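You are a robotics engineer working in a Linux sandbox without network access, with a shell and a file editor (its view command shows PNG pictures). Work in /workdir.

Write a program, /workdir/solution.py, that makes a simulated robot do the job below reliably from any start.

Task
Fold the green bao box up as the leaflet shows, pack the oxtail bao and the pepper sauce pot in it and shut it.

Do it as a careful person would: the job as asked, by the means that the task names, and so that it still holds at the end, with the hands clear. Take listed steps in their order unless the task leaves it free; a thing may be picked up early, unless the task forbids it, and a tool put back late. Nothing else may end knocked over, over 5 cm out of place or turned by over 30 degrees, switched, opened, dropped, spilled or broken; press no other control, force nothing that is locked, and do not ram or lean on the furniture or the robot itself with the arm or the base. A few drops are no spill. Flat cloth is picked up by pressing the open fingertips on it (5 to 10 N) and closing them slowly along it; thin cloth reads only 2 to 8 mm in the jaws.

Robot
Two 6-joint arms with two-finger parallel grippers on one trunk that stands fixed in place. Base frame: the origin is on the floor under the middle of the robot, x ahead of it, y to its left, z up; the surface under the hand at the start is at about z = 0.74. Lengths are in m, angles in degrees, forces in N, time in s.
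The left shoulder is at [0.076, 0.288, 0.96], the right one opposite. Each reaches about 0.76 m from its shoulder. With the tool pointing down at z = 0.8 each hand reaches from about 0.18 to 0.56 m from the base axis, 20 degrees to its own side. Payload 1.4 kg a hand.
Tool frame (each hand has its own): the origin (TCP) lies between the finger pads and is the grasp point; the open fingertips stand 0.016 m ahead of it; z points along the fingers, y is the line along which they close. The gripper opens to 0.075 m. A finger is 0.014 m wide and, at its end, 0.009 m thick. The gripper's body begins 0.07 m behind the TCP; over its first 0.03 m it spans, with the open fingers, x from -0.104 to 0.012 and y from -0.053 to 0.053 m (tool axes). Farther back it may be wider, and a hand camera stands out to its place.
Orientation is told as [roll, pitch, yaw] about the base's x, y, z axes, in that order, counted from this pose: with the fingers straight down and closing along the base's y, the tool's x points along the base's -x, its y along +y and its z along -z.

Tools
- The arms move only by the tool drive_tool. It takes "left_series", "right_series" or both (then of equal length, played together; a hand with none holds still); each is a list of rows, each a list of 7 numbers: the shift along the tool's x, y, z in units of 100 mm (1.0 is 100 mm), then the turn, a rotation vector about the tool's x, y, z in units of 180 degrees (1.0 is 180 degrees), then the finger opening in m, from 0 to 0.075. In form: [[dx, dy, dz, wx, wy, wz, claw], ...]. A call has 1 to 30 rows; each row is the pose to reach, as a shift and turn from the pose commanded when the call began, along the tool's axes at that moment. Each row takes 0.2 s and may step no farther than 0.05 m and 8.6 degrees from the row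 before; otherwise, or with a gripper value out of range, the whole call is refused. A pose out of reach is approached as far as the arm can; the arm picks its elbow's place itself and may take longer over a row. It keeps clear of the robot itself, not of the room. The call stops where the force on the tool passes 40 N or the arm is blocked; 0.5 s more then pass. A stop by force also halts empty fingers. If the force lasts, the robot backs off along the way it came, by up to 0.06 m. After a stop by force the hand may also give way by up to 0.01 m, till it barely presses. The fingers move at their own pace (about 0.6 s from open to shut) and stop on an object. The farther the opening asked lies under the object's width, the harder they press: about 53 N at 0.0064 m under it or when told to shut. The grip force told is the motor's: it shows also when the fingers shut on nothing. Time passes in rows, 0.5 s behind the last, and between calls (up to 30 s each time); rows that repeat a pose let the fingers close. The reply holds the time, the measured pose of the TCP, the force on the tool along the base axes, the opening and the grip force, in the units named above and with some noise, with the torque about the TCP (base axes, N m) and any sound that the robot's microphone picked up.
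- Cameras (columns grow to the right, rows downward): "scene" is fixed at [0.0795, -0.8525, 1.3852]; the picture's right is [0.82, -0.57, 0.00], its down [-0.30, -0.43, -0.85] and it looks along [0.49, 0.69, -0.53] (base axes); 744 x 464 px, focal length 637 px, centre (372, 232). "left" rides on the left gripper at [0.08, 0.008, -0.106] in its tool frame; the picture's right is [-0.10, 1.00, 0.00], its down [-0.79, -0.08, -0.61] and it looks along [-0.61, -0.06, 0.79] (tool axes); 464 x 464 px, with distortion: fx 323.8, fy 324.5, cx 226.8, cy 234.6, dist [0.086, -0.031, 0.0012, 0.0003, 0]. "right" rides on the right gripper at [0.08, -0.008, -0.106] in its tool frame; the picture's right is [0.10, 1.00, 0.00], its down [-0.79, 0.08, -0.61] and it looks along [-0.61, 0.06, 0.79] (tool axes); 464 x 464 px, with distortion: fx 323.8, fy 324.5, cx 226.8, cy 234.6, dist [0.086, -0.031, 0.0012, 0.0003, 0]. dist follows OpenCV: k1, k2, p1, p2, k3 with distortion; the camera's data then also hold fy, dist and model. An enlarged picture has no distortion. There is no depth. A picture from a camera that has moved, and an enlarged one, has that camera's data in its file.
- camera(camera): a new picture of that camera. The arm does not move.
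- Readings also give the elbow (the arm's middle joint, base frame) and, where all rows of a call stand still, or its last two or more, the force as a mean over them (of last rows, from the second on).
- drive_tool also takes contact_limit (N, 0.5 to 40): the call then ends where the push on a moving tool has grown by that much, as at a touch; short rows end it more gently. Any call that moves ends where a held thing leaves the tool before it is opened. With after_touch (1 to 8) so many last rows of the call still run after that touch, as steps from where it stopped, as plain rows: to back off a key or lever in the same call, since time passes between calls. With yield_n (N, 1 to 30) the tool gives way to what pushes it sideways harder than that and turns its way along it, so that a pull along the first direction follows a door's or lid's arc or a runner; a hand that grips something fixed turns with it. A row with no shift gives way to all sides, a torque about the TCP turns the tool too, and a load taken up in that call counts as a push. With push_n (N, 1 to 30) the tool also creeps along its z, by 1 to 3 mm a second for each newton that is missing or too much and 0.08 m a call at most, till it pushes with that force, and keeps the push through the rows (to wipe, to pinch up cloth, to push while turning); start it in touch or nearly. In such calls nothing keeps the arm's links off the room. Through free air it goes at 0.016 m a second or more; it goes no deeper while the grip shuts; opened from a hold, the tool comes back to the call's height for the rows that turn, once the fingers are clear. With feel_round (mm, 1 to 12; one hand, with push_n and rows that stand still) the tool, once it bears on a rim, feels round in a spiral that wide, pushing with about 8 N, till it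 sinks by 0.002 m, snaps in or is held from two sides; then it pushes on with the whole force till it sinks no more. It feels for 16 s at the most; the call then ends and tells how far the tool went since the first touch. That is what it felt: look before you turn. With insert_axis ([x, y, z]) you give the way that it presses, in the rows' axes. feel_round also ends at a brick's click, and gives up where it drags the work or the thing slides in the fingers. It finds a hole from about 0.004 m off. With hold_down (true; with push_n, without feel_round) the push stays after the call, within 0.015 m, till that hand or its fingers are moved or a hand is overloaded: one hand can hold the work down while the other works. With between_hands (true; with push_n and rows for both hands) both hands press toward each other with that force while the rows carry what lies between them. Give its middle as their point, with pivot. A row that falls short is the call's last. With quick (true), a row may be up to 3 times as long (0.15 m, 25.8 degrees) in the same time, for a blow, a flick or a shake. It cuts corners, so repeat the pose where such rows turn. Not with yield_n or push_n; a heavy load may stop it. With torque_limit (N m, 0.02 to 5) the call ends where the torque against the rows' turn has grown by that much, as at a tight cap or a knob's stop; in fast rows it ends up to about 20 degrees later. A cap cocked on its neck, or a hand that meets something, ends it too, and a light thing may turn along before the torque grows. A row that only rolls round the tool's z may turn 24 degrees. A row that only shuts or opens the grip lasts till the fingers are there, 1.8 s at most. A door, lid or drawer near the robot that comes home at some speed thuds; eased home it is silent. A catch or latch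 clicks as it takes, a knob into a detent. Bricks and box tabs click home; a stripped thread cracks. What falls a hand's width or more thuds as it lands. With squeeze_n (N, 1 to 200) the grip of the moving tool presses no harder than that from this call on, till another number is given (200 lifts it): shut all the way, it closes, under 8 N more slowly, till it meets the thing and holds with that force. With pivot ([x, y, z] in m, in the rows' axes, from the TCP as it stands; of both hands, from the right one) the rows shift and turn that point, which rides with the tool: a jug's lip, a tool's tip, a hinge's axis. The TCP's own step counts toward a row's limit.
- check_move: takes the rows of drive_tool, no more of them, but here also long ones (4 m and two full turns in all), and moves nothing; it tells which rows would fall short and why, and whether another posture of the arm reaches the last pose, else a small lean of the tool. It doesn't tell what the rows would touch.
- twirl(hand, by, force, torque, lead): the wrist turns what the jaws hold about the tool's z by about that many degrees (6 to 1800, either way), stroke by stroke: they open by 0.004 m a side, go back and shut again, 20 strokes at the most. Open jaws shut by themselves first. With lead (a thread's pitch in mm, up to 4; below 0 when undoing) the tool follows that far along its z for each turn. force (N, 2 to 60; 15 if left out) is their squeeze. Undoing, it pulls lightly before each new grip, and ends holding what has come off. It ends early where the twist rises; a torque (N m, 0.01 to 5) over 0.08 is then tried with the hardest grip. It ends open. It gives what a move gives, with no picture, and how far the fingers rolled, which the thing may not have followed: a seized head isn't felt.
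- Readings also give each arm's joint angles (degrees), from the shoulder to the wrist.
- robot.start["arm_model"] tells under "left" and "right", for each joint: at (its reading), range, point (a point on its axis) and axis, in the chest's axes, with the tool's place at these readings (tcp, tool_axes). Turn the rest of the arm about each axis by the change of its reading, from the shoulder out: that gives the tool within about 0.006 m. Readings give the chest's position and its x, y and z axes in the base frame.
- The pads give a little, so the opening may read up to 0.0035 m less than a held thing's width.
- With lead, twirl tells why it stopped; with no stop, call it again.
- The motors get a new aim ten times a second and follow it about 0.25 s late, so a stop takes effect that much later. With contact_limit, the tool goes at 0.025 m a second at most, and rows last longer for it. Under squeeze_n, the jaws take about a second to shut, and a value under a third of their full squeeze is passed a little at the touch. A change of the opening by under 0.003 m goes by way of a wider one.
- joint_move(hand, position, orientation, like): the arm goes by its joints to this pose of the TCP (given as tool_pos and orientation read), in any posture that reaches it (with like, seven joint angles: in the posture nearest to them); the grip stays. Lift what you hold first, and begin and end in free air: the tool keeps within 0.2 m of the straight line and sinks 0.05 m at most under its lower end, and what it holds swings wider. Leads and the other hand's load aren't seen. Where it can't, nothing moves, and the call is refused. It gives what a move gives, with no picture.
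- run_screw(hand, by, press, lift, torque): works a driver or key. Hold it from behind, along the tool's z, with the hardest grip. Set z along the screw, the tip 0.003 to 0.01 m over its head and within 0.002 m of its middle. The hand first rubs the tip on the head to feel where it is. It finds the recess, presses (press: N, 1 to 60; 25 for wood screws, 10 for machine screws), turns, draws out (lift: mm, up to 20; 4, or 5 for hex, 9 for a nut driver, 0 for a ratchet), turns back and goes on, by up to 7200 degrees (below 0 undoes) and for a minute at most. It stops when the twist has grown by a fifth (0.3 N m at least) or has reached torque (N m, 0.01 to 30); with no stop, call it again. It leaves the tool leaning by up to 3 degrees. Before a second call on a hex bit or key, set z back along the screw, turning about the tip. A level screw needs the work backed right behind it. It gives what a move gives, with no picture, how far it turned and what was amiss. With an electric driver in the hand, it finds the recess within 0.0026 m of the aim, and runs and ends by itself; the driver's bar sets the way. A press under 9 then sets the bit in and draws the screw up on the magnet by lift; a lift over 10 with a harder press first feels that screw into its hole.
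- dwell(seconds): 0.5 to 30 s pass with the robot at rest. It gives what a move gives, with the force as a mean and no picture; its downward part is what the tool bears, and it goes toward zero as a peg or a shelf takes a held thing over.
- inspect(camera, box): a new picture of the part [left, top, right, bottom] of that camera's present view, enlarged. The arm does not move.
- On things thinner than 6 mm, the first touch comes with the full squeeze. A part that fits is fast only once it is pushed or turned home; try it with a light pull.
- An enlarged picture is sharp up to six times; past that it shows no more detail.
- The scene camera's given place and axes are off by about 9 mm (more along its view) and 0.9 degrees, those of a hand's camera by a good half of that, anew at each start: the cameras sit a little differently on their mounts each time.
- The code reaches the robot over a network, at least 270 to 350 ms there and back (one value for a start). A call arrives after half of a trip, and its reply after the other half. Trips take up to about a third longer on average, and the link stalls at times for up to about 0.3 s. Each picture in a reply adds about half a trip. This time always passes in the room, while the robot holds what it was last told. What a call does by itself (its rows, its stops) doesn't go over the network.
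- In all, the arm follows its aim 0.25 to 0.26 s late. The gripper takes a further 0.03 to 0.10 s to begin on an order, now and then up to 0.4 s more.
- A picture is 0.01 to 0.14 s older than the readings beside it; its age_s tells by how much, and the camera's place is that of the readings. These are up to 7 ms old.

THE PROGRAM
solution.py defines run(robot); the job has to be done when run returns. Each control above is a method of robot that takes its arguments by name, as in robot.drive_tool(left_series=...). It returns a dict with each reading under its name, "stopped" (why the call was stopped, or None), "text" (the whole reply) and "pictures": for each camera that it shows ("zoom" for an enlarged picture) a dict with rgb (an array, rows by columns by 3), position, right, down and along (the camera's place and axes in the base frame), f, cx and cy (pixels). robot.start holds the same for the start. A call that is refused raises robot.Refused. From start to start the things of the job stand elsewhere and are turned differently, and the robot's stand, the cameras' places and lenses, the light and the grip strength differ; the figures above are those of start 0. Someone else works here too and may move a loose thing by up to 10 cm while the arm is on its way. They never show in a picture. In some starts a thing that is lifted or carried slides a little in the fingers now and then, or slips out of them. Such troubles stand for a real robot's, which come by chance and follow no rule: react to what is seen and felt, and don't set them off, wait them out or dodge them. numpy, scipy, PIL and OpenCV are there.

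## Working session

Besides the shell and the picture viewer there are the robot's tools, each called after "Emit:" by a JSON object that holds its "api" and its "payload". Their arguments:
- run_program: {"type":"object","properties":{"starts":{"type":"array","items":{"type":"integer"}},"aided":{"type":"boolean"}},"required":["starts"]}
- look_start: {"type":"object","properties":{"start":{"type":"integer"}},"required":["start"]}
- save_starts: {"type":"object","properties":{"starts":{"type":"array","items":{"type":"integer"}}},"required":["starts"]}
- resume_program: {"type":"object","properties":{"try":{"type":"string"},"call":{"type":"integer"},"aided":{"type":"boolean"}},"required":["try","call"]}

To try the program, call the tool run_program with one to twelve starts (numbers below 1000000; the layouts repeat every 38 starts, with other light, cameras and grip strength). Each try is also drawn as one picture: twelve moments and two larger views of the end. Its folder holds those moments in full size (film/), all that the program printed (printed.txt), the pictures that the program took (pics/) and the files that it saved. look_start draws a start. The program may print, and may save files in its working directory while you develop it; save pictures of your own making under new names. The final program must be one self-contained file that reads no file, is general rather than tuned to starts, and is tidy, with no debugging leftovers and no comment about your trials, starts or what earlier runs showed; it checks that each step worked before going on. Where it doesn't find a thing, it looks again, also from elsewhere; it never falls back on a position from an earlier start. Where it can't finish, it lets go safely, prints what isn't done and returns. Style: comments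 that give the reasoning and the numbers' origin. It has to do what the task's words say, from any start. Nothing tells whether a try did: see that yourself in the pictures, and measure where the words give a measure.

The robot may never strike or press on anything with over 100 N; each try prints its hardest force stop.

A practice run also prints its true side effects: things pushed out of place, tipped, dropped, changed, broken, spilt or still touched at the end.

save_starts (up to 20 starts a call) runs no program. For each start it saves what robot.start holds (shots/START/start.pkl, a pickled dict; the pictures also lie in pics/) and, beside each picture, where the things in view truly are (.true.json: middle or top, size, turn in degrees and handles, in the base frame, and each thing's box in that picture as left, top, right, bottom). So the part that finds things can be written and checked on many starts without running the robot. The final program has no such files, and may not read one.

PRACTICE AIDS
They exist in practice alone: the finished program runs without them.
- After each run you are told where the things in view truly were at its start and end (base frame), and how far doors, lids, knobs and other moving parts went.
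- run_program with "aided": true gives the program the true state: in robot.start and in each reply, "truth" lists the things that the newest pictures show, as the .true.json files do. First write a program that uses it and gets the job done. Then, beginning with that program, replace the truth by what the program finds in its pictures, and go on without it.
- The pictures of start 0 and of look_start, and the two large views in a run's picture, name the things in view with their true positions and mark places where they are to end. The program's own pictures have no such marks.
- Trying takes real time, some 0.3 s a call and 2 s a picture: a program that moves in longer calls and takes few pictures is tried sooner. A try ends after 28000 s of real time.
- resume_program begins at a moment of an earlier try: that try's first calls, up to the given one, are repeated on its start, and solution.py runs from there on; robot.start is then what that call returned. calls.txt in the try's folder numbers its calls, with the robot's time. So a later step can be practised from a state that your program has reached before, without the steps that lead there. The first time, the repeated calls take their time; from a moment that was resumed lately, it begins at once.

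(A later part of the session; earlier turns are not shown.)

View /workdir/v/all.png

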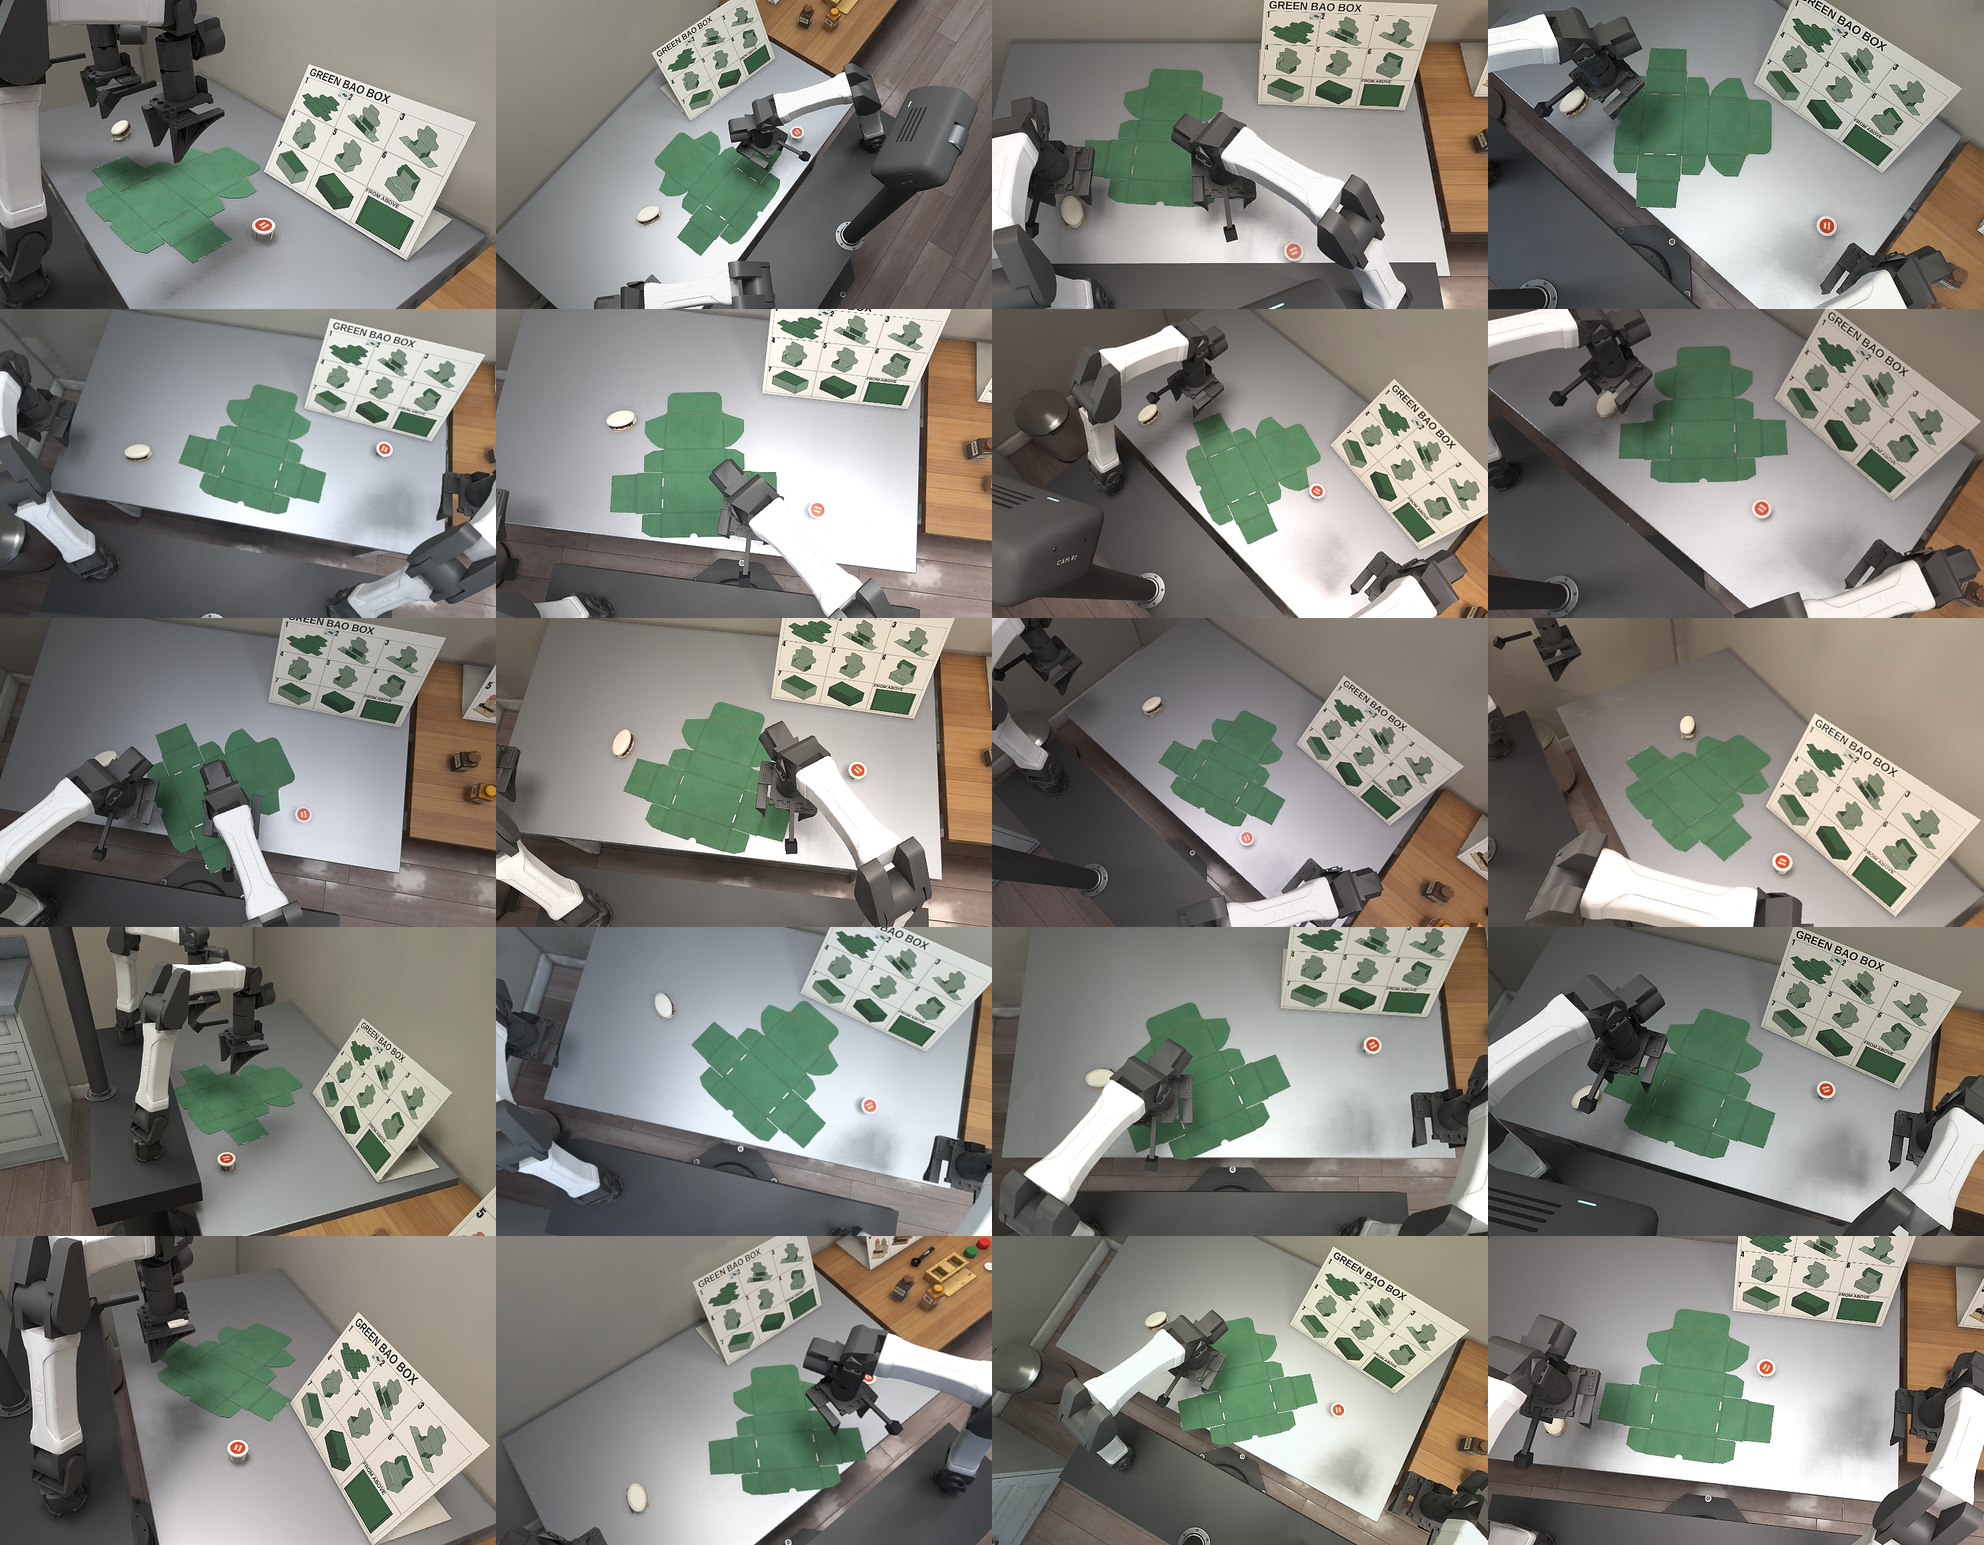

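```bash
cd /workdir; pip list 2>/dev/null | head -40; which gcc g++ cc; cat > solution.py <<'EOF'
import numpy as np, cv2, time, os, pickle
from scipy.spatial.transform import Rotation as Rot
def run(robot):
    f=open('log.txt','w')
    def L(*a): print(*a,file=f,flush=True)
    L(os.getcwd(), [m for m in dir(robot) if not m.startswith('__')])
    def show(r,t0):
        L(round(time.time()-t0,2), list(r), list(r['pictures']), [t['name'] for t in r.get('truth',[])]); L(r['text'])
    t0=time.time(); r=robot.drive_tool(right_series=[[0,-0.04*i,0.05*i,0,0,0,0.075] for i in range(1,11)]); show(r,t0)
    t0=time.time(); r=robot.drive_tool(left_series=[[0,0.04*i,0.05*i,0,0,0,0.0] for i in range(1,11)]); show(r,t0)
    t0=time.time(); r=robot.dwell(seconds=0.5); show(r,t0)
    t0=time.time(); r=robot.camera(camera='left'); show(r,t0)
    t0=time.time(); r=robot.check_move(left_series=[[0,0,0.1,0,0,0,0.0],[-5,0,0.1,0,0,0,0.0]]); L(r)
    t0=time.time(); r=robot.joint_move(hand='right',position=[0.35,-0.3,0.85],orientation=[0,0,0]); show(r,t0)
    t0=time.time(); r=robot.drive_tool(right_series=[[0,0,0,0,0,0,0.03]]*3); show(r,t0)
    r=robot.inspect(camera='scene',box=[150,120,450,400])
    t0=time.time(); r=robot.joint_move(hand='right',position=[0.35,-0.3,0.85],orientation=[0,0,60]); show(r,t0)
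    r=robot.inspect(camera='scene',box=[150,120,450,400])
    t0=time.time(); r=robot.joint_move(hand='right',position=[0.35,-0.3,0.85],orientation=[0,0,-35]); show(r,t0)
    r=robot.inspect(camera='scene',box=[150,120,450,400])
EOF
```

```text
which: no gcc in (/usr/local/sbin:/usr/local/bin:/usr/sbin:/usr/bin:/sbin:/bin)
which: no g++ in (/usr/local/sbin:/usr/local/bin:/usr/sbin:/usr/bin:/sbin:/bin)
which: no cc in (/usr/local/sbin:/usr/local/bin:/usr/sbin:/usr/bin:/sbin:/bin)
```

Emit:
{"api": "run_program", "payload": {"starts": [0], "aided": true}}

```text
start 0: the program ran to its end; ended at 15 s after 12 calls; force stops 0; side effects: none; picture: runs/004_start0/film.png
truly, at the start (base frame, m): green bao box middle [0.37, -0.074, 0.741], turned -84.0 degrees; oxtail bao middle [0.436, 0.278, 0.761], turned 51.0 degrees; green bao box inside top [0.374, -0.074, 0.742], turned -84.0 degrees; pepper sauce pot middle [0.504, -0.331, 0.756], turned -177.0 degrees; green bao box left wall top middle [0.354, 0.085, 0.741], turned to 0.0 degrees (shut 90.0, open 0.0); green bao box left outer wall middle [0.358, 0.049, 0.741], turned to -0.0 degrees (shut 90.0, open 0.0); green bao box left inner wall middle [0.351, 0.12, 0.741], turned to 0.0 degrees (shut 90.0, open 0.0); green bao box left front ear middle [0.272, 0.029, 0.741], turned to -0.0 degrees (shut 90.0, open 0.0); green bao box left back ear middle [0.446, 0.047, 0.741], turned to 0.0 degrees (shut 90.0, open 0.0); green bao box right wall top middle [0.387, -0.234, 0.741], turned to 0.0 degrees (shut 90.0, open 0.0); green bao box right inner wall middle [0.39, -0.269, 0.741], turned to 0.0 degrees (shut 90.0, open 0.0); green bao box right outer wall middle [0.383, -0.198, 0.741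], turned to -0.0 degrees (shut 90.0, open 0.0); green bao box right front ear middle [0.294, -0.196, 0.741], turned to -0.0 degrees (shut 90.0, open 0.0); green bao box front wall middle [0.282, -0.083, 0.741], turned to 0.0 degrees (shut 90.0, open 0.0); green bao box right back ear middle [0.469, -0.178, 0.741], turned to 0.0 degrees (shut 90.0, open 0.0); green bao box back wall middle [0.46, -0.065, 0.741], turned to -0.0 degrees (shut 90.0, open 0.0)
truly, at the end (base frame, m): green bao box middle [0.37, -0.074, 0.741], turned -84.0 degrees; oxtail bao middle [0.436, 0.278, 0.761], turned 51.0 degrees; green bao box inside top [0.374, -0.074, 0.742], turned -84.0 degrees; pepper sauce pot middle [0.504, -0.331, 0.756], turned -177.0 degrees; green bao box right inner wall middle [0.39, -0.269, 0.741], turned to 0.0 degrees (shut 90.0, open 0.0); green bao box right wall top middle [0.387, -0.234, 0.741], turned to 0.0 degrees (shut 90.0, open 0.0); green bao box right outer wall middle [0.383, -0.198, 0.741], turned to -0.0 degrees (shut 90.0, open 0.0); green bao box right front ear middle [0.294, -0.196, 0.741], turned to -0.0 degrees (shut 90.0, open 0.0); green bao box left inner wall middle [0.351, 0.12, 0.741], turned to 0.0 degrees (shut 90.0, open 0.0); green bao box left wall top middle [0.354, 0.085, 0.741], turned to 0.0 degrees (shut 90.0, open 0.0); green bao box left outer wall middle [0.358, 0.049, 0.741], turned to -0.0 degrees (shut 90.0, open 0.0); green bao box left front ear middle [0.272, 0.029, 0.741], turned to -0.0 degrees (shut 90.0, open 0.0); green bao box right back ear middle [0.469, -0.178, 0.741], turned to 0.0 degrees (shut 90.0, open 0.0); green bao box left back ear middle [0.446, 0.047, 0.741], turned to 0.0 degrees (shut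 90.0, open 0.0); green bao box front wall middle [0.282, -0.083, 0.741], turned to 0.0 degrees (shut 90.0, open 0.0); green bao box left lid wing middle [0.537, 0.051, 0.741], turned to 0.0 degrees (shut 90.0, open 0.0)
truly, parts that move: green bao box left wall top turns from 90 (shut) to 0 (open) degrees: 0 at the start, 0 to 0 on the way, 0 at the end; green bao box left outer wall turns from 90 (shut) to 0 (open) degrees: -0 at the start, -0 to -0 on the way, -0 at the end; green bao box left inner wall turns from 90 (shut) to 0 (open) degrees: 0 at the start, 0 to 0 on the way, 0 at the end; green bao box left front ear turns from 90 (shut) to 0 (open) degrees: -0 at the start, -0 to -0 on the way, -0 at the end; green bao box left back ear turns from 90 (shut) to 0 (open) degrees: 0 at the start, 0 to 0 on the way, 0 at the end; green bao box right wall top turns from 90 (shut) to 0 (open) degrees: 0 at the start, 0 to 0 on the way, 0 at the end; green bao box right inner wall turns from 90 (shut) to 0 (open) degrees: 0 at the start, 0 to 0 on the way, 0 at the end; green bao box right outer wall turns from 90 (shut) to 0 (open) degrees: -0 at the start, -0 to -0 on the way, -0 at the end
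```

```bash
cd /workdir; ls runs/004_start0 runs/004_start0/pics; cut -c1-900 runs/004_start0/log.txt | grep -v -e elbow -e chest | head -90; cat runs/004_start0/calls.txt
```

```text
runs/004_start0:
calls.txt
film
film.png
log.txt
pics
printed.txt
solution.py

runs/004_start0/pics:
000_left.json
000_left.png
000_right.json
000_right.png
000_scene.json
000_scene.png
005_left.json
005_left.png
010_zoom.json
010_zoom.png
012_zoom.json
012_zoom.png
014_zoom.json
014_zoom.png
/workdir/runs/004_start0 ['Refused', '_answer', '_n', 'start']
time: 2.7
left_tool_pos: [0.3269, 0.0715, 0.9516]
left_orientation: [0.1, -0.3, -0.2]
left_force: [0.1, 0.4, -0.1]
left_wrist_torque: [0.01, -0.01, -0.02]
left_grip_width: 0.0748
left_finger_force: 0.1
left_joint angles: [36.4, 25.3, 0.0, 80.0, 74.5, 90.3, 36.3]
right_tool_pos: [0.3431, -0.2815, 0.9363]
right_orientation: [0.1, 0.2, -0.1]
right_force: [0.8, 0.5, 0.1]
right_wrist_torque: [-0.01, 0.02, -0.02]
right_grip_width: 0.075
right_finger_force: 0.1
right_joint angles: [3.2, 13.0, 0.0, 100.0, 67.2, 89.9, 3.3]
right joints allow a turn about the tool's z of: [120.0, -120.0]
time: 5.6
left_tool_pos: [0.3269, 0.1108, 0.9001]
left_orientation: [0.4, 0.1, 0.0]
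left_force: [1.5, -1.4, -1.2]
left_wrist_torque: [-0.03, 0.0, 0.04]
left_grip_width: 0.0002
left_finger_force: 35.9
left_joint angles: [31.5, 22.4, 0.0, 95.9, 61.9, 90.3, 31.4]
right_tool_pos: [0.343, -0.2814, 0.9363]
right_orientation: [0.1, 0.3, -0.1]
right_force: [-0.2, 0.0, 0.2]
right_wrist_torque: [0.01, 0.04, -0.01]
right_grip_width: 0.075
right_finger_force: 0.1
right_joint angles: [3.2, 13.0, 0.0, 100.0, 67.2, 89.9, 3.3]
left joints allow a turn about the tool's z of: [160.0, -90.0]
time: 6.9
left_tool_pos: [0.3268, 0.1107, 0.9]
left_orientation: [0.4, 0.1, 0.0]
left_force: [1.5, -0.5, 0.2]
left_mean force: [0.94, -0.76, 0.07]
left_wrist_torque: [0.02, 0.02, -0.01]
left_grip_width: 0.0002
left_finger_force: 35.9
left_joint angles: [31.5, 22.4, 0.0, 95.9, 61.9, 90.3, 31.4]
right_tool_pos: [0.3429, -0.2814, 0.9362]
right_orientation: [0.1, 0.3, -0.1]
right_force: [0.5, 0.4, 0.1]
right_mean force: [0.56, 0.47, 0.26]
right_wrist_torque: [0.0, 0.0, 0.01]
right_grip_width: 0.075
right_finger_force: 0.1
right_joint angles: [3.2, 13.0, 0.0, 100.0, 67.2, 89.9, 3.3]
1.01 ['stopped', 'text', 'taken', 'truth', 'pictures'] ['left'] ['green bao box', 'oxtail bao', 'green bao box inside', 'pepper sauce pot', 'green bao box left inner wall', 'green bao box left wall top', 'green bao box left outer wall', 'green bao box left front ear', 'green bao box right inner wall', 'green bao box right wall top', 'green bao box left back ear', 'green bao box right outer wall', 'green bao box right front ear', 'green bao box front wall', 'green bao box right back ear', 'green bao box left lid wing']
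taken
{'stopped': None, 'text': 'left hand would fall short: row 2 (row 2: joint 4 at its end (1 is at the shoulder); short by 0.345 m and 0.0 degrees; no clear posture reaches the last pose from here)', 'left hand would fall short': 'row 2 (row 2: joint 4 at its end (1 is at the shoulder); short by 0.345 m and 0.0 degrees; no clear posture reaches the last pose from here)', 'truth': [{'name': 'green bao box', 'centre': [0.37, -0.074, 0.741], 'size': [0.181, 0.112, 0.002], 'yaw': -84.0, 'tilt': 0, 'foot_top_z': [0.74, 0.742]}, {'name': 'oxtail bao', 'centre': [0.436, 0.278, 0.761], 'size': [0.081, 0.053, 0.042], 'yaw': 51.0, 'tilt': 0, 'foot_top_z': [0.74, 0.782]}, {'name': 'green bao box inside', 'top': [0.374, -0.074, 0.742], 'size': [0.142, 0.086], 'yaw': -84.0}, {'name': 'pepper sauce pot', 'centre': [0.504, -0.331, 0.756], 'size': [0.05, 0.05, 0.033], 'yaw': -177.0, 'tilt': 0, 'foot_top_z
time: 8.9
left_tool_pos: [0.3268, 0.1108, 0.9]
left_orientation: [0.4, 0.1, 0.0]
left_force: [0.3, -0.1, -0.9]
left_wrist_torque: [-0.01, 0.02, 0.03]
left_grip_width: 0.0002
left_finger_force: 35.9
left_joint angles: [31.5, 22.4, 0.0, 95.9, 61.9, 90.3, 31.4]
right_tool_pos: [0.3521, -0.2995, 0.8513]
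right_orientation: [0.1, -0.2, -0.1]
right_force: [1.1, 0.3, 1.6]
right_wrist_torque: [-0.01, 0.05, -0.02]
right_grip_width: 0.075
right_finger_force: 0.0
right_joint angles: [0.0, 20.3, 0.0, 110.9, 48.7, 89.9, 0.1]
time: 10.8
left_tool_pos: [0.3268, 0.1108, 0.9]
left_orientation: [0.4, 0.1, 0.0]
left_force: [1.3, -1.5, -0.2]
left_mean force: [0.64, -0.85, 0.03]
left_wrist_torque: [-0.02, -0.01, -0.01]
left_grip_width: 0.0002
left_finger_force: 35.8
left_joint angles: [31.5, 22.4, 0.0, 95.9, 61.9, 90.3, 31.4]
right_tool_pos: [0.3505, -0.2992, 0.8499]
right_orientation: [0.1, 0.0, -0.1]
right_force: [0.5, 0.2, 0.0]
right_mean force: [0.71, 0.17, 0.47]
right_wrist_torque: [-0.01, -0.01, -0.02]
right_grip_width: 0.03
right_finger_force: 0.0
right_joint angles: [0.1, 20.2, 0.0, 111.3, 48.5, 89.9, 0.2]
right joints allow a turn about the tool's z of: [120.0, -120.0]
time: 12.7
left_tool_pos: [0.3268, 0.1109, 0.9001]
left_orientation: [0.4, 0.1, 0.0]
left_force: [1.9, -0.9, 0.3]
1 2.7 s drive_tool
2 5.6 s drive_tool
3 6.9 s dwell
4 7.3 s camera
5 7.8 s check_move
6 8.9 s joint_move
7 10.8 s drive_tool
8 11.1 s inspect
9 12.7 s joint_move
10 13.0 s inspect
11 14.8 s joint_move
12 15.1 s inspect
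```

```bash
cd /workdir; grep -E "^[0-9.]+ \[" runs/004_start0/log.txt | cut -c1-700; tail -42 runs/004_start0/log.txt | grep right_ ; python3 -c "
from PIL import Image
ims=[Image.open(f'runs/004_start0/pics/{n}.png') for n in ('010_zoom','012_zoom','014_zoom','005_left')]
W=Image.new('RGB',(744*2,464*2))
for k,i in enumerate(ims): W.paste(i,(744*(k%2),464*(k//2)))
W.save('v/a.png')
"
```

```text
2.12 ['stopped', 'text', 'time', 'left_tool_pos', 'left_orientation', 'left_force', 'left_wrist_torque', 'left_grip_width', 'left_finger_force', 'left_joint angles', 'left_elbow', 'right_tool_pos', 'right_orientation', 'right_force', 'right_wrist_torque', 'right_grip_width', 'right_finger_force', 'right_joint angles', 'right_elbow', "right joints allow a turn about the tool's z of", 'chest position', 'chest axes', 'truth', 'pictures'] [] ['green bao box', 'oxtail bao', 'green bao box inside', 'pepper sauce pot', 'green bao box right inner wall', 'green bao box right wall top', 'green bao box left wall top', 'green bao box left outer wall', 'green bao box right outer wall', 'green bao box lef
1.86 ['stopped', 'text', 'time', 'left_tool_pos', 'left_orientation', 'left_force', 'left_wrist_torque', 'left_grip_width', 'left_finger_force', 'left_joint angles', 'left_elbow', 'right_tool_pos', 'right_orientation', 'right_force', 'right_wrist_torque', 'right_grip_width', 'right_finger_force', 'right_joint angles', 'right_elbow', "left joints allow a turn about the tool's z of", 'chest position', 'chest axes', 'truth', 'pictures'] [] ['green bao box', 'oxtail bao', 'green bao box inside', 'pepper sauce pot', 'green bao box left inner wall', 'green bao box left wall top', 'green bao box left outer wall', 'green bao box left front ear', 'green bao box right inner wall', 'green bao box right
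1.51 ['stopped', 'text', 'time', 'left_tool_pos', 'left_orientation', 'left_force', 'left_mean force', 'left_wrist_torque', 'left_grip_width', 'left_finger_force', 'left_joint angles', 'left_elbow', 'right_tool_pos', 'right_orientation', 'right_force', 'right_mean force', 'right_wrist_torque', 'right_grip_width', 'right_finger_force', 'right_joint angles', 'right_elbow', 'chest position', 'chest axes', 'truth', 'pictures'] [] ['green bao box', 'oxtail bao', 'green bao box inside', 'pepper sauce pot', 'green bao box left inner wall', 'green bao box left wall top', 'green bao box left outer wall', 'green bao box left front ear', 'green bao box right inner wall', 'green bao box right wall top',
1.01 ['stopped', 'text', 'taken', 'truth', 'pictures'] ['left'] ['green bao box', 'oxtail bao', 'green bao box inside', 'pepper sauce pot', 'green bao box left inner wall', 'green bao box left wall top', 'green bao box left outer wall', 'green bao box left front ear', 'green bao box right inner wall', 'green bao box right wall top', 'green bao box left back ear', 'green bao box right outer wall', 'green bao box right front ear', 'green bao box front wall', 'green bao box right back ear', 'green bao box left lid wing']
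0.81 ['stopped', 'text', 'time', 'left_tool_pos', 'left_orientation', 'left_force', 'left_wrist_torque', 'left_grip_width', 'left_finger_force', 'left_joint angles', 'left_elbow', 'right_tool_pos', 'right_orientation', 'right_force', 'right_wrist_torque', 'right_grip_width', 'right_finger_force', 'right_joint angles', 'right_elbow', 'chest position', 'chest axes', 'truth', 'pictures'] [] ['green bao box', 'oxtail bao', 'green bao box inside', 'pepper sauce pot', 'green bao box right inner wall', 'green bao box right wall top', 'green bao box right outer wall', 'green bao box left inner wall', 'green bao box right front ear', 'green bao box left wall top', 'green bao box left outer wall', 'gr
1.45 ['stopped', 'text', 'time', 'left_tool_pos', 'left_orientation', 'left_force', 'left_mean force', 'left_wrist_torque', 'left_grip_width', 'left_finger_force', 'left_joint angles', 'left_elbow', 'right_tool_pos', 'right_orientation', 'right_force', 'right_mean force', 'right_wrist_torque', 'right_grip_width', 'right_finger_force', 'right_joint angles', 'right_elbow', "right joints allow a turn about the tool's z of", 'chest position', 'chest axes', 'truth', 'pictures'] [] ['green bao box', 'oxtail bao', 'green bao box inside', 'pepper sauce pot', 'green bao box right inner wall', 'green bao box right wall top', 'green bao box right outer wall', 'green bao box right front ear', 'green bao
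1.23 ['stopped', 'text', 'time', 'left_tool_pos', 'left_orientation', 'left_force', 'left_wrist_torque', 'left_grip_width', 'left_finger_force', 'left_joint angles', 'left_elbow', 'right_tool_pos', 'right_orientation', 'right_force', 'right_wrist_torque', 'right_grip_width', 'right_finger_force', 'right_joint angles', 'right_elbow', 'chest position', 'chest axes', 'truth', 'pictures'] [] ['green bao box', 'oxtail bao', 'green bao box inside', 'pepper sauce pot', 'green bao box right inner wall', 'green bao box right wall top', 'green bao box right outer wall', 'green bao box left inner wall', 'green bao box left wall top', 'green bao box right front ear', 'green bao box left outer wall', 'gr
1.13 ['stopped', 'text', 'time', 'left_tool_pos', 'left_orientation', 'left_force', 'left_wrist_torque', 'left_grip_width', 'left_finger_force', 'left_joint angles', 'left_elbow', 'right_tool_pos', 'right_orientation', 'right_force', 'right_wrist_torque', 'right_grip_width', 'right_finger_force', 'right_joint angles', 'right_elbow', 'chest position', 'chest axes', 'truth', 'pictures'] [] ['green bao box', 'oxtail bao', 'green bao box inside', 'pepper sauce pot', 'green bao box right inner wall', 'green bao box right wall top', 'green bao box right outer wall', 'green bao box right front ear', 'green bao box left inner wall', 'green bao box left wall top', 'green bao box left outer wall', 'gr
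1.23 ['stopped', 'text', 'time', 'left_tool_pos', 'left_orientation', 'left_force', 'left_wrist_torque', 'left_grip_width', 'left_finger_force', 'left_joint angles', 'left_elbow', 'right_tool_pos', 'right_orientation', 'right_force', 'right_wrist_torque', 'right_grip_width', 'right_finger_force', 'right_joint angles', 'right_elbow', 'chest position', 'chest axes', 'truth', 'pictures'] [] ['green bao box', 'oxtail bao', 'green bao box inside', 'pepper sauce pot', 'green bao box right inner wall', 'green bao box right wall top', 'green bao box right outer wall', 'green bao box left inner wall', 'green bao box left wall top', 'green bao box right front ear', 'green bao box left outer wall', 'green bao box left front ear', 'green bao box right back ear', 'green bao box left back ear', 'green bao box front wall', 'green bao box left lid wing']
right_tool_pos: [0.3501, -0.3008, 0.8493]
right_orientation: [0.2, 0.0, 59.6]
right_force: [3.2, 0.1, -0.8]
right_wrist_torque: [-0.06, 0.0, -0.03]
right_grip_width: 0.03
right_finger_force: 0.1
right_joint angles: [6.7, 16.6, 0.0, 116.4, 47.2, 89.9, -52.9]
right_elbow: [0.1578, -0.2878, 1.2135]
1.13 ['stopped', 'text', 'time', 'left_tool_pos', 'left_orientation', 'left_force', 'left_wrist_torque', 'left_grip_width', 'left_finger_force', 'left_joint angles', 'left_elbow', 'right_tool_pos', 'right_orientation', 'right_force', 'right_wrist_torque', 'right_grip_width', 'right_finger_force', 'right_joint angles', 'right_elbow', 'chest position', 'chest axes', 'truth', 'pictures'] [] ['green bao box', 'oxtail bao', 'green bao box inside', 'pepper sauce pot', 'green bao box right inner wall', 'green bao box right wall top', 'green bao box right outer wall', 'green bao box right front ear', 'green bao box left inner wall', 'green bao box left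 wall top', 'green bao box left outer wall', 'green bao box left front ear', 'green bao box right back ear', 'green bao box left back ear', 'green bao box front wall', 'green bao box left lid wing']
right_tool_pos: [0.3496, -0.2992, 0.8504]
right_orientation: [0.0, -0.1, -34.8]
right_force: [0.5, 0.1, 0.2]
right_wrist_torque: [0.01, -0.01, 0.09]
right_grip_width: 0.03
right_finger_force: 0.1
right_joint angles: [-4.3, 18.6, 0.0, 113.5, 47.9, 90.0, 30.6]
right_elbow: [0.1631, -0.3085, 1.2121]
```

View /workdir/v/a.png

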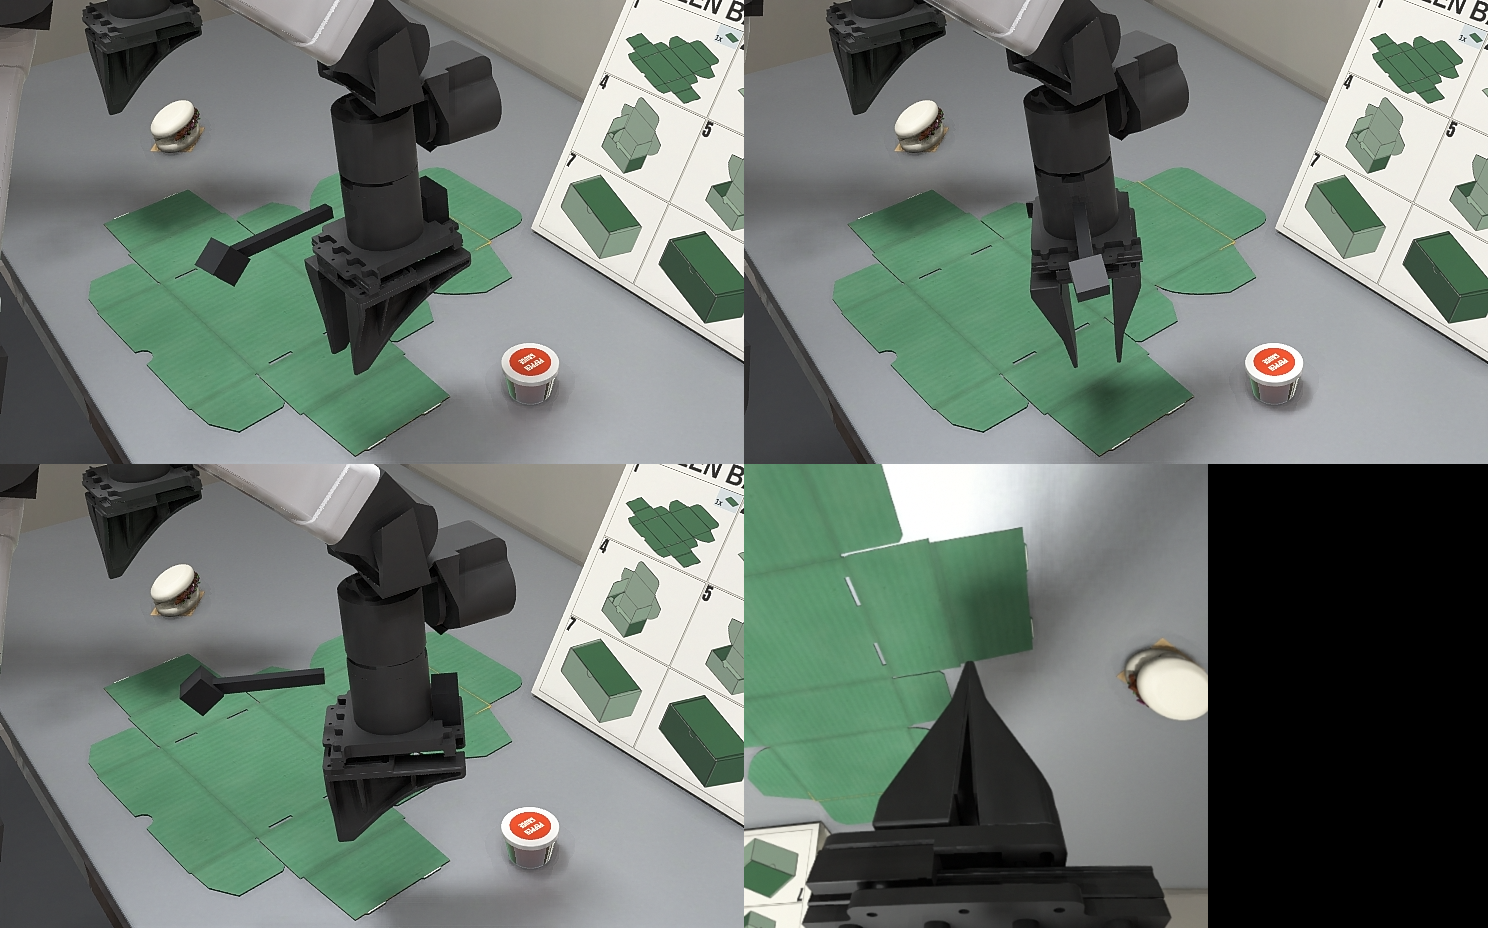

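```bash
cd /workdir; cat > geo1.py <<'EOF'
import json, glob, numpy as np, collections
acc=collections.defaultdict(list)
for k in list(range(20)):
    th={}
    for c in('scene','left','right'):
        for t in json.load(open(f'shots/{k}/pics/000_{c}.true.json'))['things']: th[t['name'].replace('green bao box','').strip()]=t
    c=np.array(th['']['centre'][:2])
    num=0;
    a=np.radians(th['']['yaw']+90)
    if 'left inner wall' in th and 'right inner wall' in th:
        d=np.array(th['left inner wall']['handles'][0])-th['right inner wall']['handles'][0]; a=np.arctan2(d[1],d[0])-np.pi/2
    R=np.array([[np.cos(a),np.sin(a)],[-np.sin(a),np.cos(a)]])
    for n,t in th.items():
        if 'pivot' in t:
            acc[n].append(np.r_[R@(np.array(t['pivot'][:2])-c),R@(np.array(t['centre'][:2])-c),R@(np.array(t.get('handles',[t['centre']])[0][:2])-c),t['shut_open'][0]/1000])
for n in sorted(acc): print(f'{n:20s}',len(acc[n]),np.round(np.mean(acc[n],0)*1000,1))
EOF
python3 geo1.py
cat > solution.py <<'EOF'
import numpy as np, pickle
def run(robot):
    out=[]
    def Z(cam,b):
        r=robot.inspect(camera=cam,box=b); out.append(r['pictures']['zoom'])
    Z('scene',[150,110,590,390])
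    for x in (290,380):
        for y in (120,210,290):
            Z('scene',[x-60,y-10,x+100,y+90])
    pickle.dump(out,open('z.pkl','wb'))
EOF
python3 -c "
import pickle
from PIL import Image
s=pickle.load(open('shots/13/start.pkl','rb')); Image.fromarray(s['pictures']['scene']['rgb']).save('v/a.png'); print({k:v for k,v in s['pictures']['scene'].items() if k!='rgb'}); print({k:v for k,v in s['pictures']['left'].items() if k!='rgb'})"
```

```text
back wall            16 [56.2  0.1 89.7  0.3 89.7  0.3 90. ]
front wall           16 [-56.   -0.1 -89.   -0.2 -89.   -0.2  90. ]
left back ear        13 [ 90.   88.5  87.8 113.3  84.1 132.4  90. ]
left front ear       17 [-90.   88.3 -88.  113.1 -84.1 132.2  90. ]
left inner wall      15 [-2.000e-01  1.625e+02 -3.000e-01  1.955e+02 -2.000e-01  2.209e+02
  9.000e+01]
left lid wing        6 [176.8  82.6 178.3 107.7 189.2 133.6  90. ]
left outer wall      16 [ 0.000e+00  9.070e+01 -1.000e-01  1.243e+02 -1.000e-01  1.243e+02
  9.000e+01]
left wall top        16 [ -0.2 157.7  -0.2 160.3  -0.2 160.3  90. ]
lid                  8 [122.9   0.4 177.9   0.5 177.9   0.5  90. ]
right back ear       15 [  90.2  -88.4   88.2 -113.    84.4 -132.3   90. ]
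right front ear      14 [ -89.9  -88.3  -87.7 -113.3  -83.7 -132.5   90. ]
right inner wall     15 [ 3.000e-01 -1.625e+02  3.000e-01 -1.956e+02  2.000e-01 -2.211e+02
  9.000e+01]
right lid wing       5 [ 177.3  -82.2  179.1 -107.1  190.  -132.8   90. ]
right outer wall     16 [   0.2  -90.8    0.2 -124.5    0.2 -124.5   90. ]
right wall top       15 [   0.3 -157.6    0.5 -160.4    0.5 -160.4   90. ]
tuck flap            2 [232.4   0.8 262.9   1.3 285.2   1.5  90. ]
{'position': array([ 0.2598, -0.004 ,  1.8713]), 'right': array([ 0.2164, -0.9763,  0.    ]), 'down': array([-0.9645, -0.2138, -0.1548]), 'along': array([ 0.1511,  0.0335, -0.988 ]), 'f': 567.7, 'cx': 372.0, 'cy': 232.0, 'age_s': 0.052}
{'position': array([0.255 , 0.526 , 1.0565]), 'right': array([0.0949, 0.9954, 0.0123]), 'down': array([ 0.7866, -0.0826,  0.6119]), 'along': array([ 0.6101, -0.0484, -0.7909]), 'f': 323.8, 'cx': 226.8, 'cy': 234.6, 'fy': 324.5, 'dist': array([ 0.086 , -0.031 ,  0.0012,  0.0003,  0.    ]), 'model': 'radial', 'age_s': 0.027}
```

View /workdir/v/a.png

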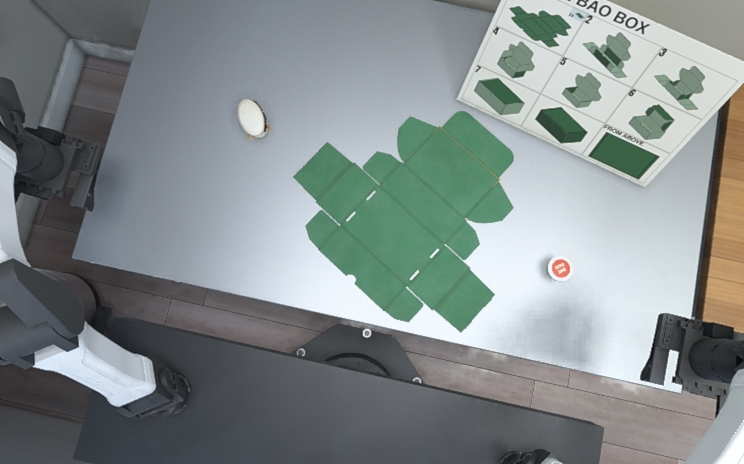

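```bash
cd /workdir; cat > solution.py <<'EOF'
import numpy as np, pickle
def run(robot):
    out=[]
    def Z(cam,b):
        r=robot.inspect(camera=cam,box=b); out.append(r['pictures']['zoom'])
    Z('scene',[280,100,530,340])
    for x in (285,395):
        for y in (100,180,260):
            Z('scene',[x,y,x+135,y+84])
    Z('scene',[220,90,290,150])
    Z('scene',[530,240,590,300])
    pickle.dump(out,open('z.pkl','wb'))
EOF
```

```text
(no output)
```

Emit:
{"api": "run_program", "payload": {"starts": [13], "aided": true}}

```text
start 13: the program ran to its end; ended at 5 s after 9 calls; force stops 0; side effects: none; picture: runs/005_start13/film.png
truly, at the start (base frame, m): green bao box middle [0.428, -0.012, 0.741], turned -121.0 degrees; oxtail bao middle [0.597, 0.315, 0.761], turned 38.0 degrees; green bao box inside top [0.431, -0.014, 0.742], turned -121.0 degrees; pepper sauce pot middle [0.429, -0.342, 0.756], turned -51.0 degrees; green bao box right inner wall middle [0.328, -0.181, 0.741], turned to 0.0 degrees (shut 90.0, open 0.0); green bao box right wall top middle [0.346, -0.15, 0.741], turned to 0.0 degrees (shut 90.0, open 0.0); green bao box right outer wall middle [0.364, -0.119, 0.741], turned to -0.0 degrees (shut 90.0, open 0.0); green bao box right back ear middle [0.446, -0.154, 0.741], turned to 0.0 degrees (shut 90.0, open 0.0)
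truly, at the end (base frame, m): green bao box middle [0.428, -0.012, 0.741], turned -121.0 degrees; oxtail bao middle [0.597, 0.315, 0.761], turned 38.0 degrees; green bao box inside top [0.431, -0.014, 0.742], turned -121.0 degrees; pepper sauce pot middle [0.429, -0.342, 0.756], turned -51.0 degrees; green bao box right inner wall middle [0.328, -0.181, 0.741], turned to 0.0 degrees (shut 90.0, open 0.0); green bao box right wall top middle [0.346, -0.15, 0.741], turned to 0.0 degrees (shut 90.0, open 0.0); green bao box right outer wall middle [0.364, -0.119, 0.741], turned to -0.0 degrees (shut 90.0, open 0.0); green bao box right back ear middle [0.446, -0.154, 0.741], turned to 0.0 degrees (shut 90.0, open 0.0)
truly, parts that move: green bao box right inner wall turns from 90 (shut) to 0 (open) degrees: 0 at the start, 0 to 0 on the way, 0 at the end; green bao box right wall top turns from 90 (shut) to 0 (open) degrees: 0 at the start, 0 to 0 on the way, 0 at the end; green bao box right outer wall turns from 90 (shut) to 0 (open) degrees: -0 at the start, -0 to -0 on the way, -0 at the end; green bao box right back ear turns from 90 (shut) to 0 (open) degrees: 0 at the start, 0 to 0 on the way, 0 at the end
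```

```bash
cd /workdir; cat > rect.py <<'EOF'
import pickle, numpy as np, cv2
Z=pickle.load(open('runs/005_start13/z.pkl','rb'))
def proj(p,P):
    d=P-p['position']; z=d@p['along']
    return np.stack([p['cx']+p['f']*(d@p['right'])/z,p['cy']+p['f']*(d@p['down'])/z],-1)
S=0.00025
def rect(c,a,z=0.742):
    xs=np.arange(0.31,-0.14,-S); ys=np.arange(0.25,-0.25,-S)
    Y,X=np.meshgrid(ys,xs)
    P=np.stack([c[0]+np.cos(a)*X-np.sin(a)*Y,c[1]+np.sin(a)*X+np.cos(a)*Y,0*X+z],-1)
    out=np.zeros(X.shape+(3,),np.uint8)
    for p in Z[:7]:
        uv=proj(p,P).astype(np.float32)
        im=cv2.remap(p['rgb'],uv[...,0]-0.5,uv[...,1]-0.5,cv2.INTER_CUBIC)
        m=(uv[...,0]>3)&(uv[...,0]<740)&(uv[...,1]>3)&(uv[...,1]<460)
        out[m]=im[m]
    return out
if __name__=='__main__':
    o=rect([0.428,-0.012],np.radians(-31))
    cv2.imwrite('v/rect0.png',o[...,::-1])
    for p in Z: print({k:v for k,v in p.items() if k!='rgb'})
EOF
python3 rect.py | head -3
```

```text
{'position': array([ 0.2598, -0.004 ,  1.8713]), 'right': array([ 0.2164, -0.9763,  0.    ]), 'down': array([-0.9645, -0.2138, -0.1548]), 'along': array([ 0.1511,  0.0335, -0.988 ]), 'f': 1097.6, 'cx': 308.2, 'cy': 255.2, 'age_s': 0.062}
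{'position': array([ 0.2598, -0.004 ,  1.8713]), 'right': array([ 0.2164, -0.9763,  0.    ]), 'down': array([-0.9645, -0.2138, -0.1548]), 'along': array([ 0.1511,  0.0335, -0.988 ]), 'f': 3128.9, 'cx': 479.5, 'cy': 728.0, 'age_s': 0.07}
{'position': array([ 0.2598, -0.004 ,  1.8713]), 'right': array([ 0.2164, -0.9763,  0.    ]), 'down': array([-0.9645, -0.2138, -0.1548]), 'along': array([ 0.1511,  0.0335, -0.988 ]), 'f': 3128.9, 'cx': 479.5, 'cy': 287.1, 'age_s': 0.057}
```

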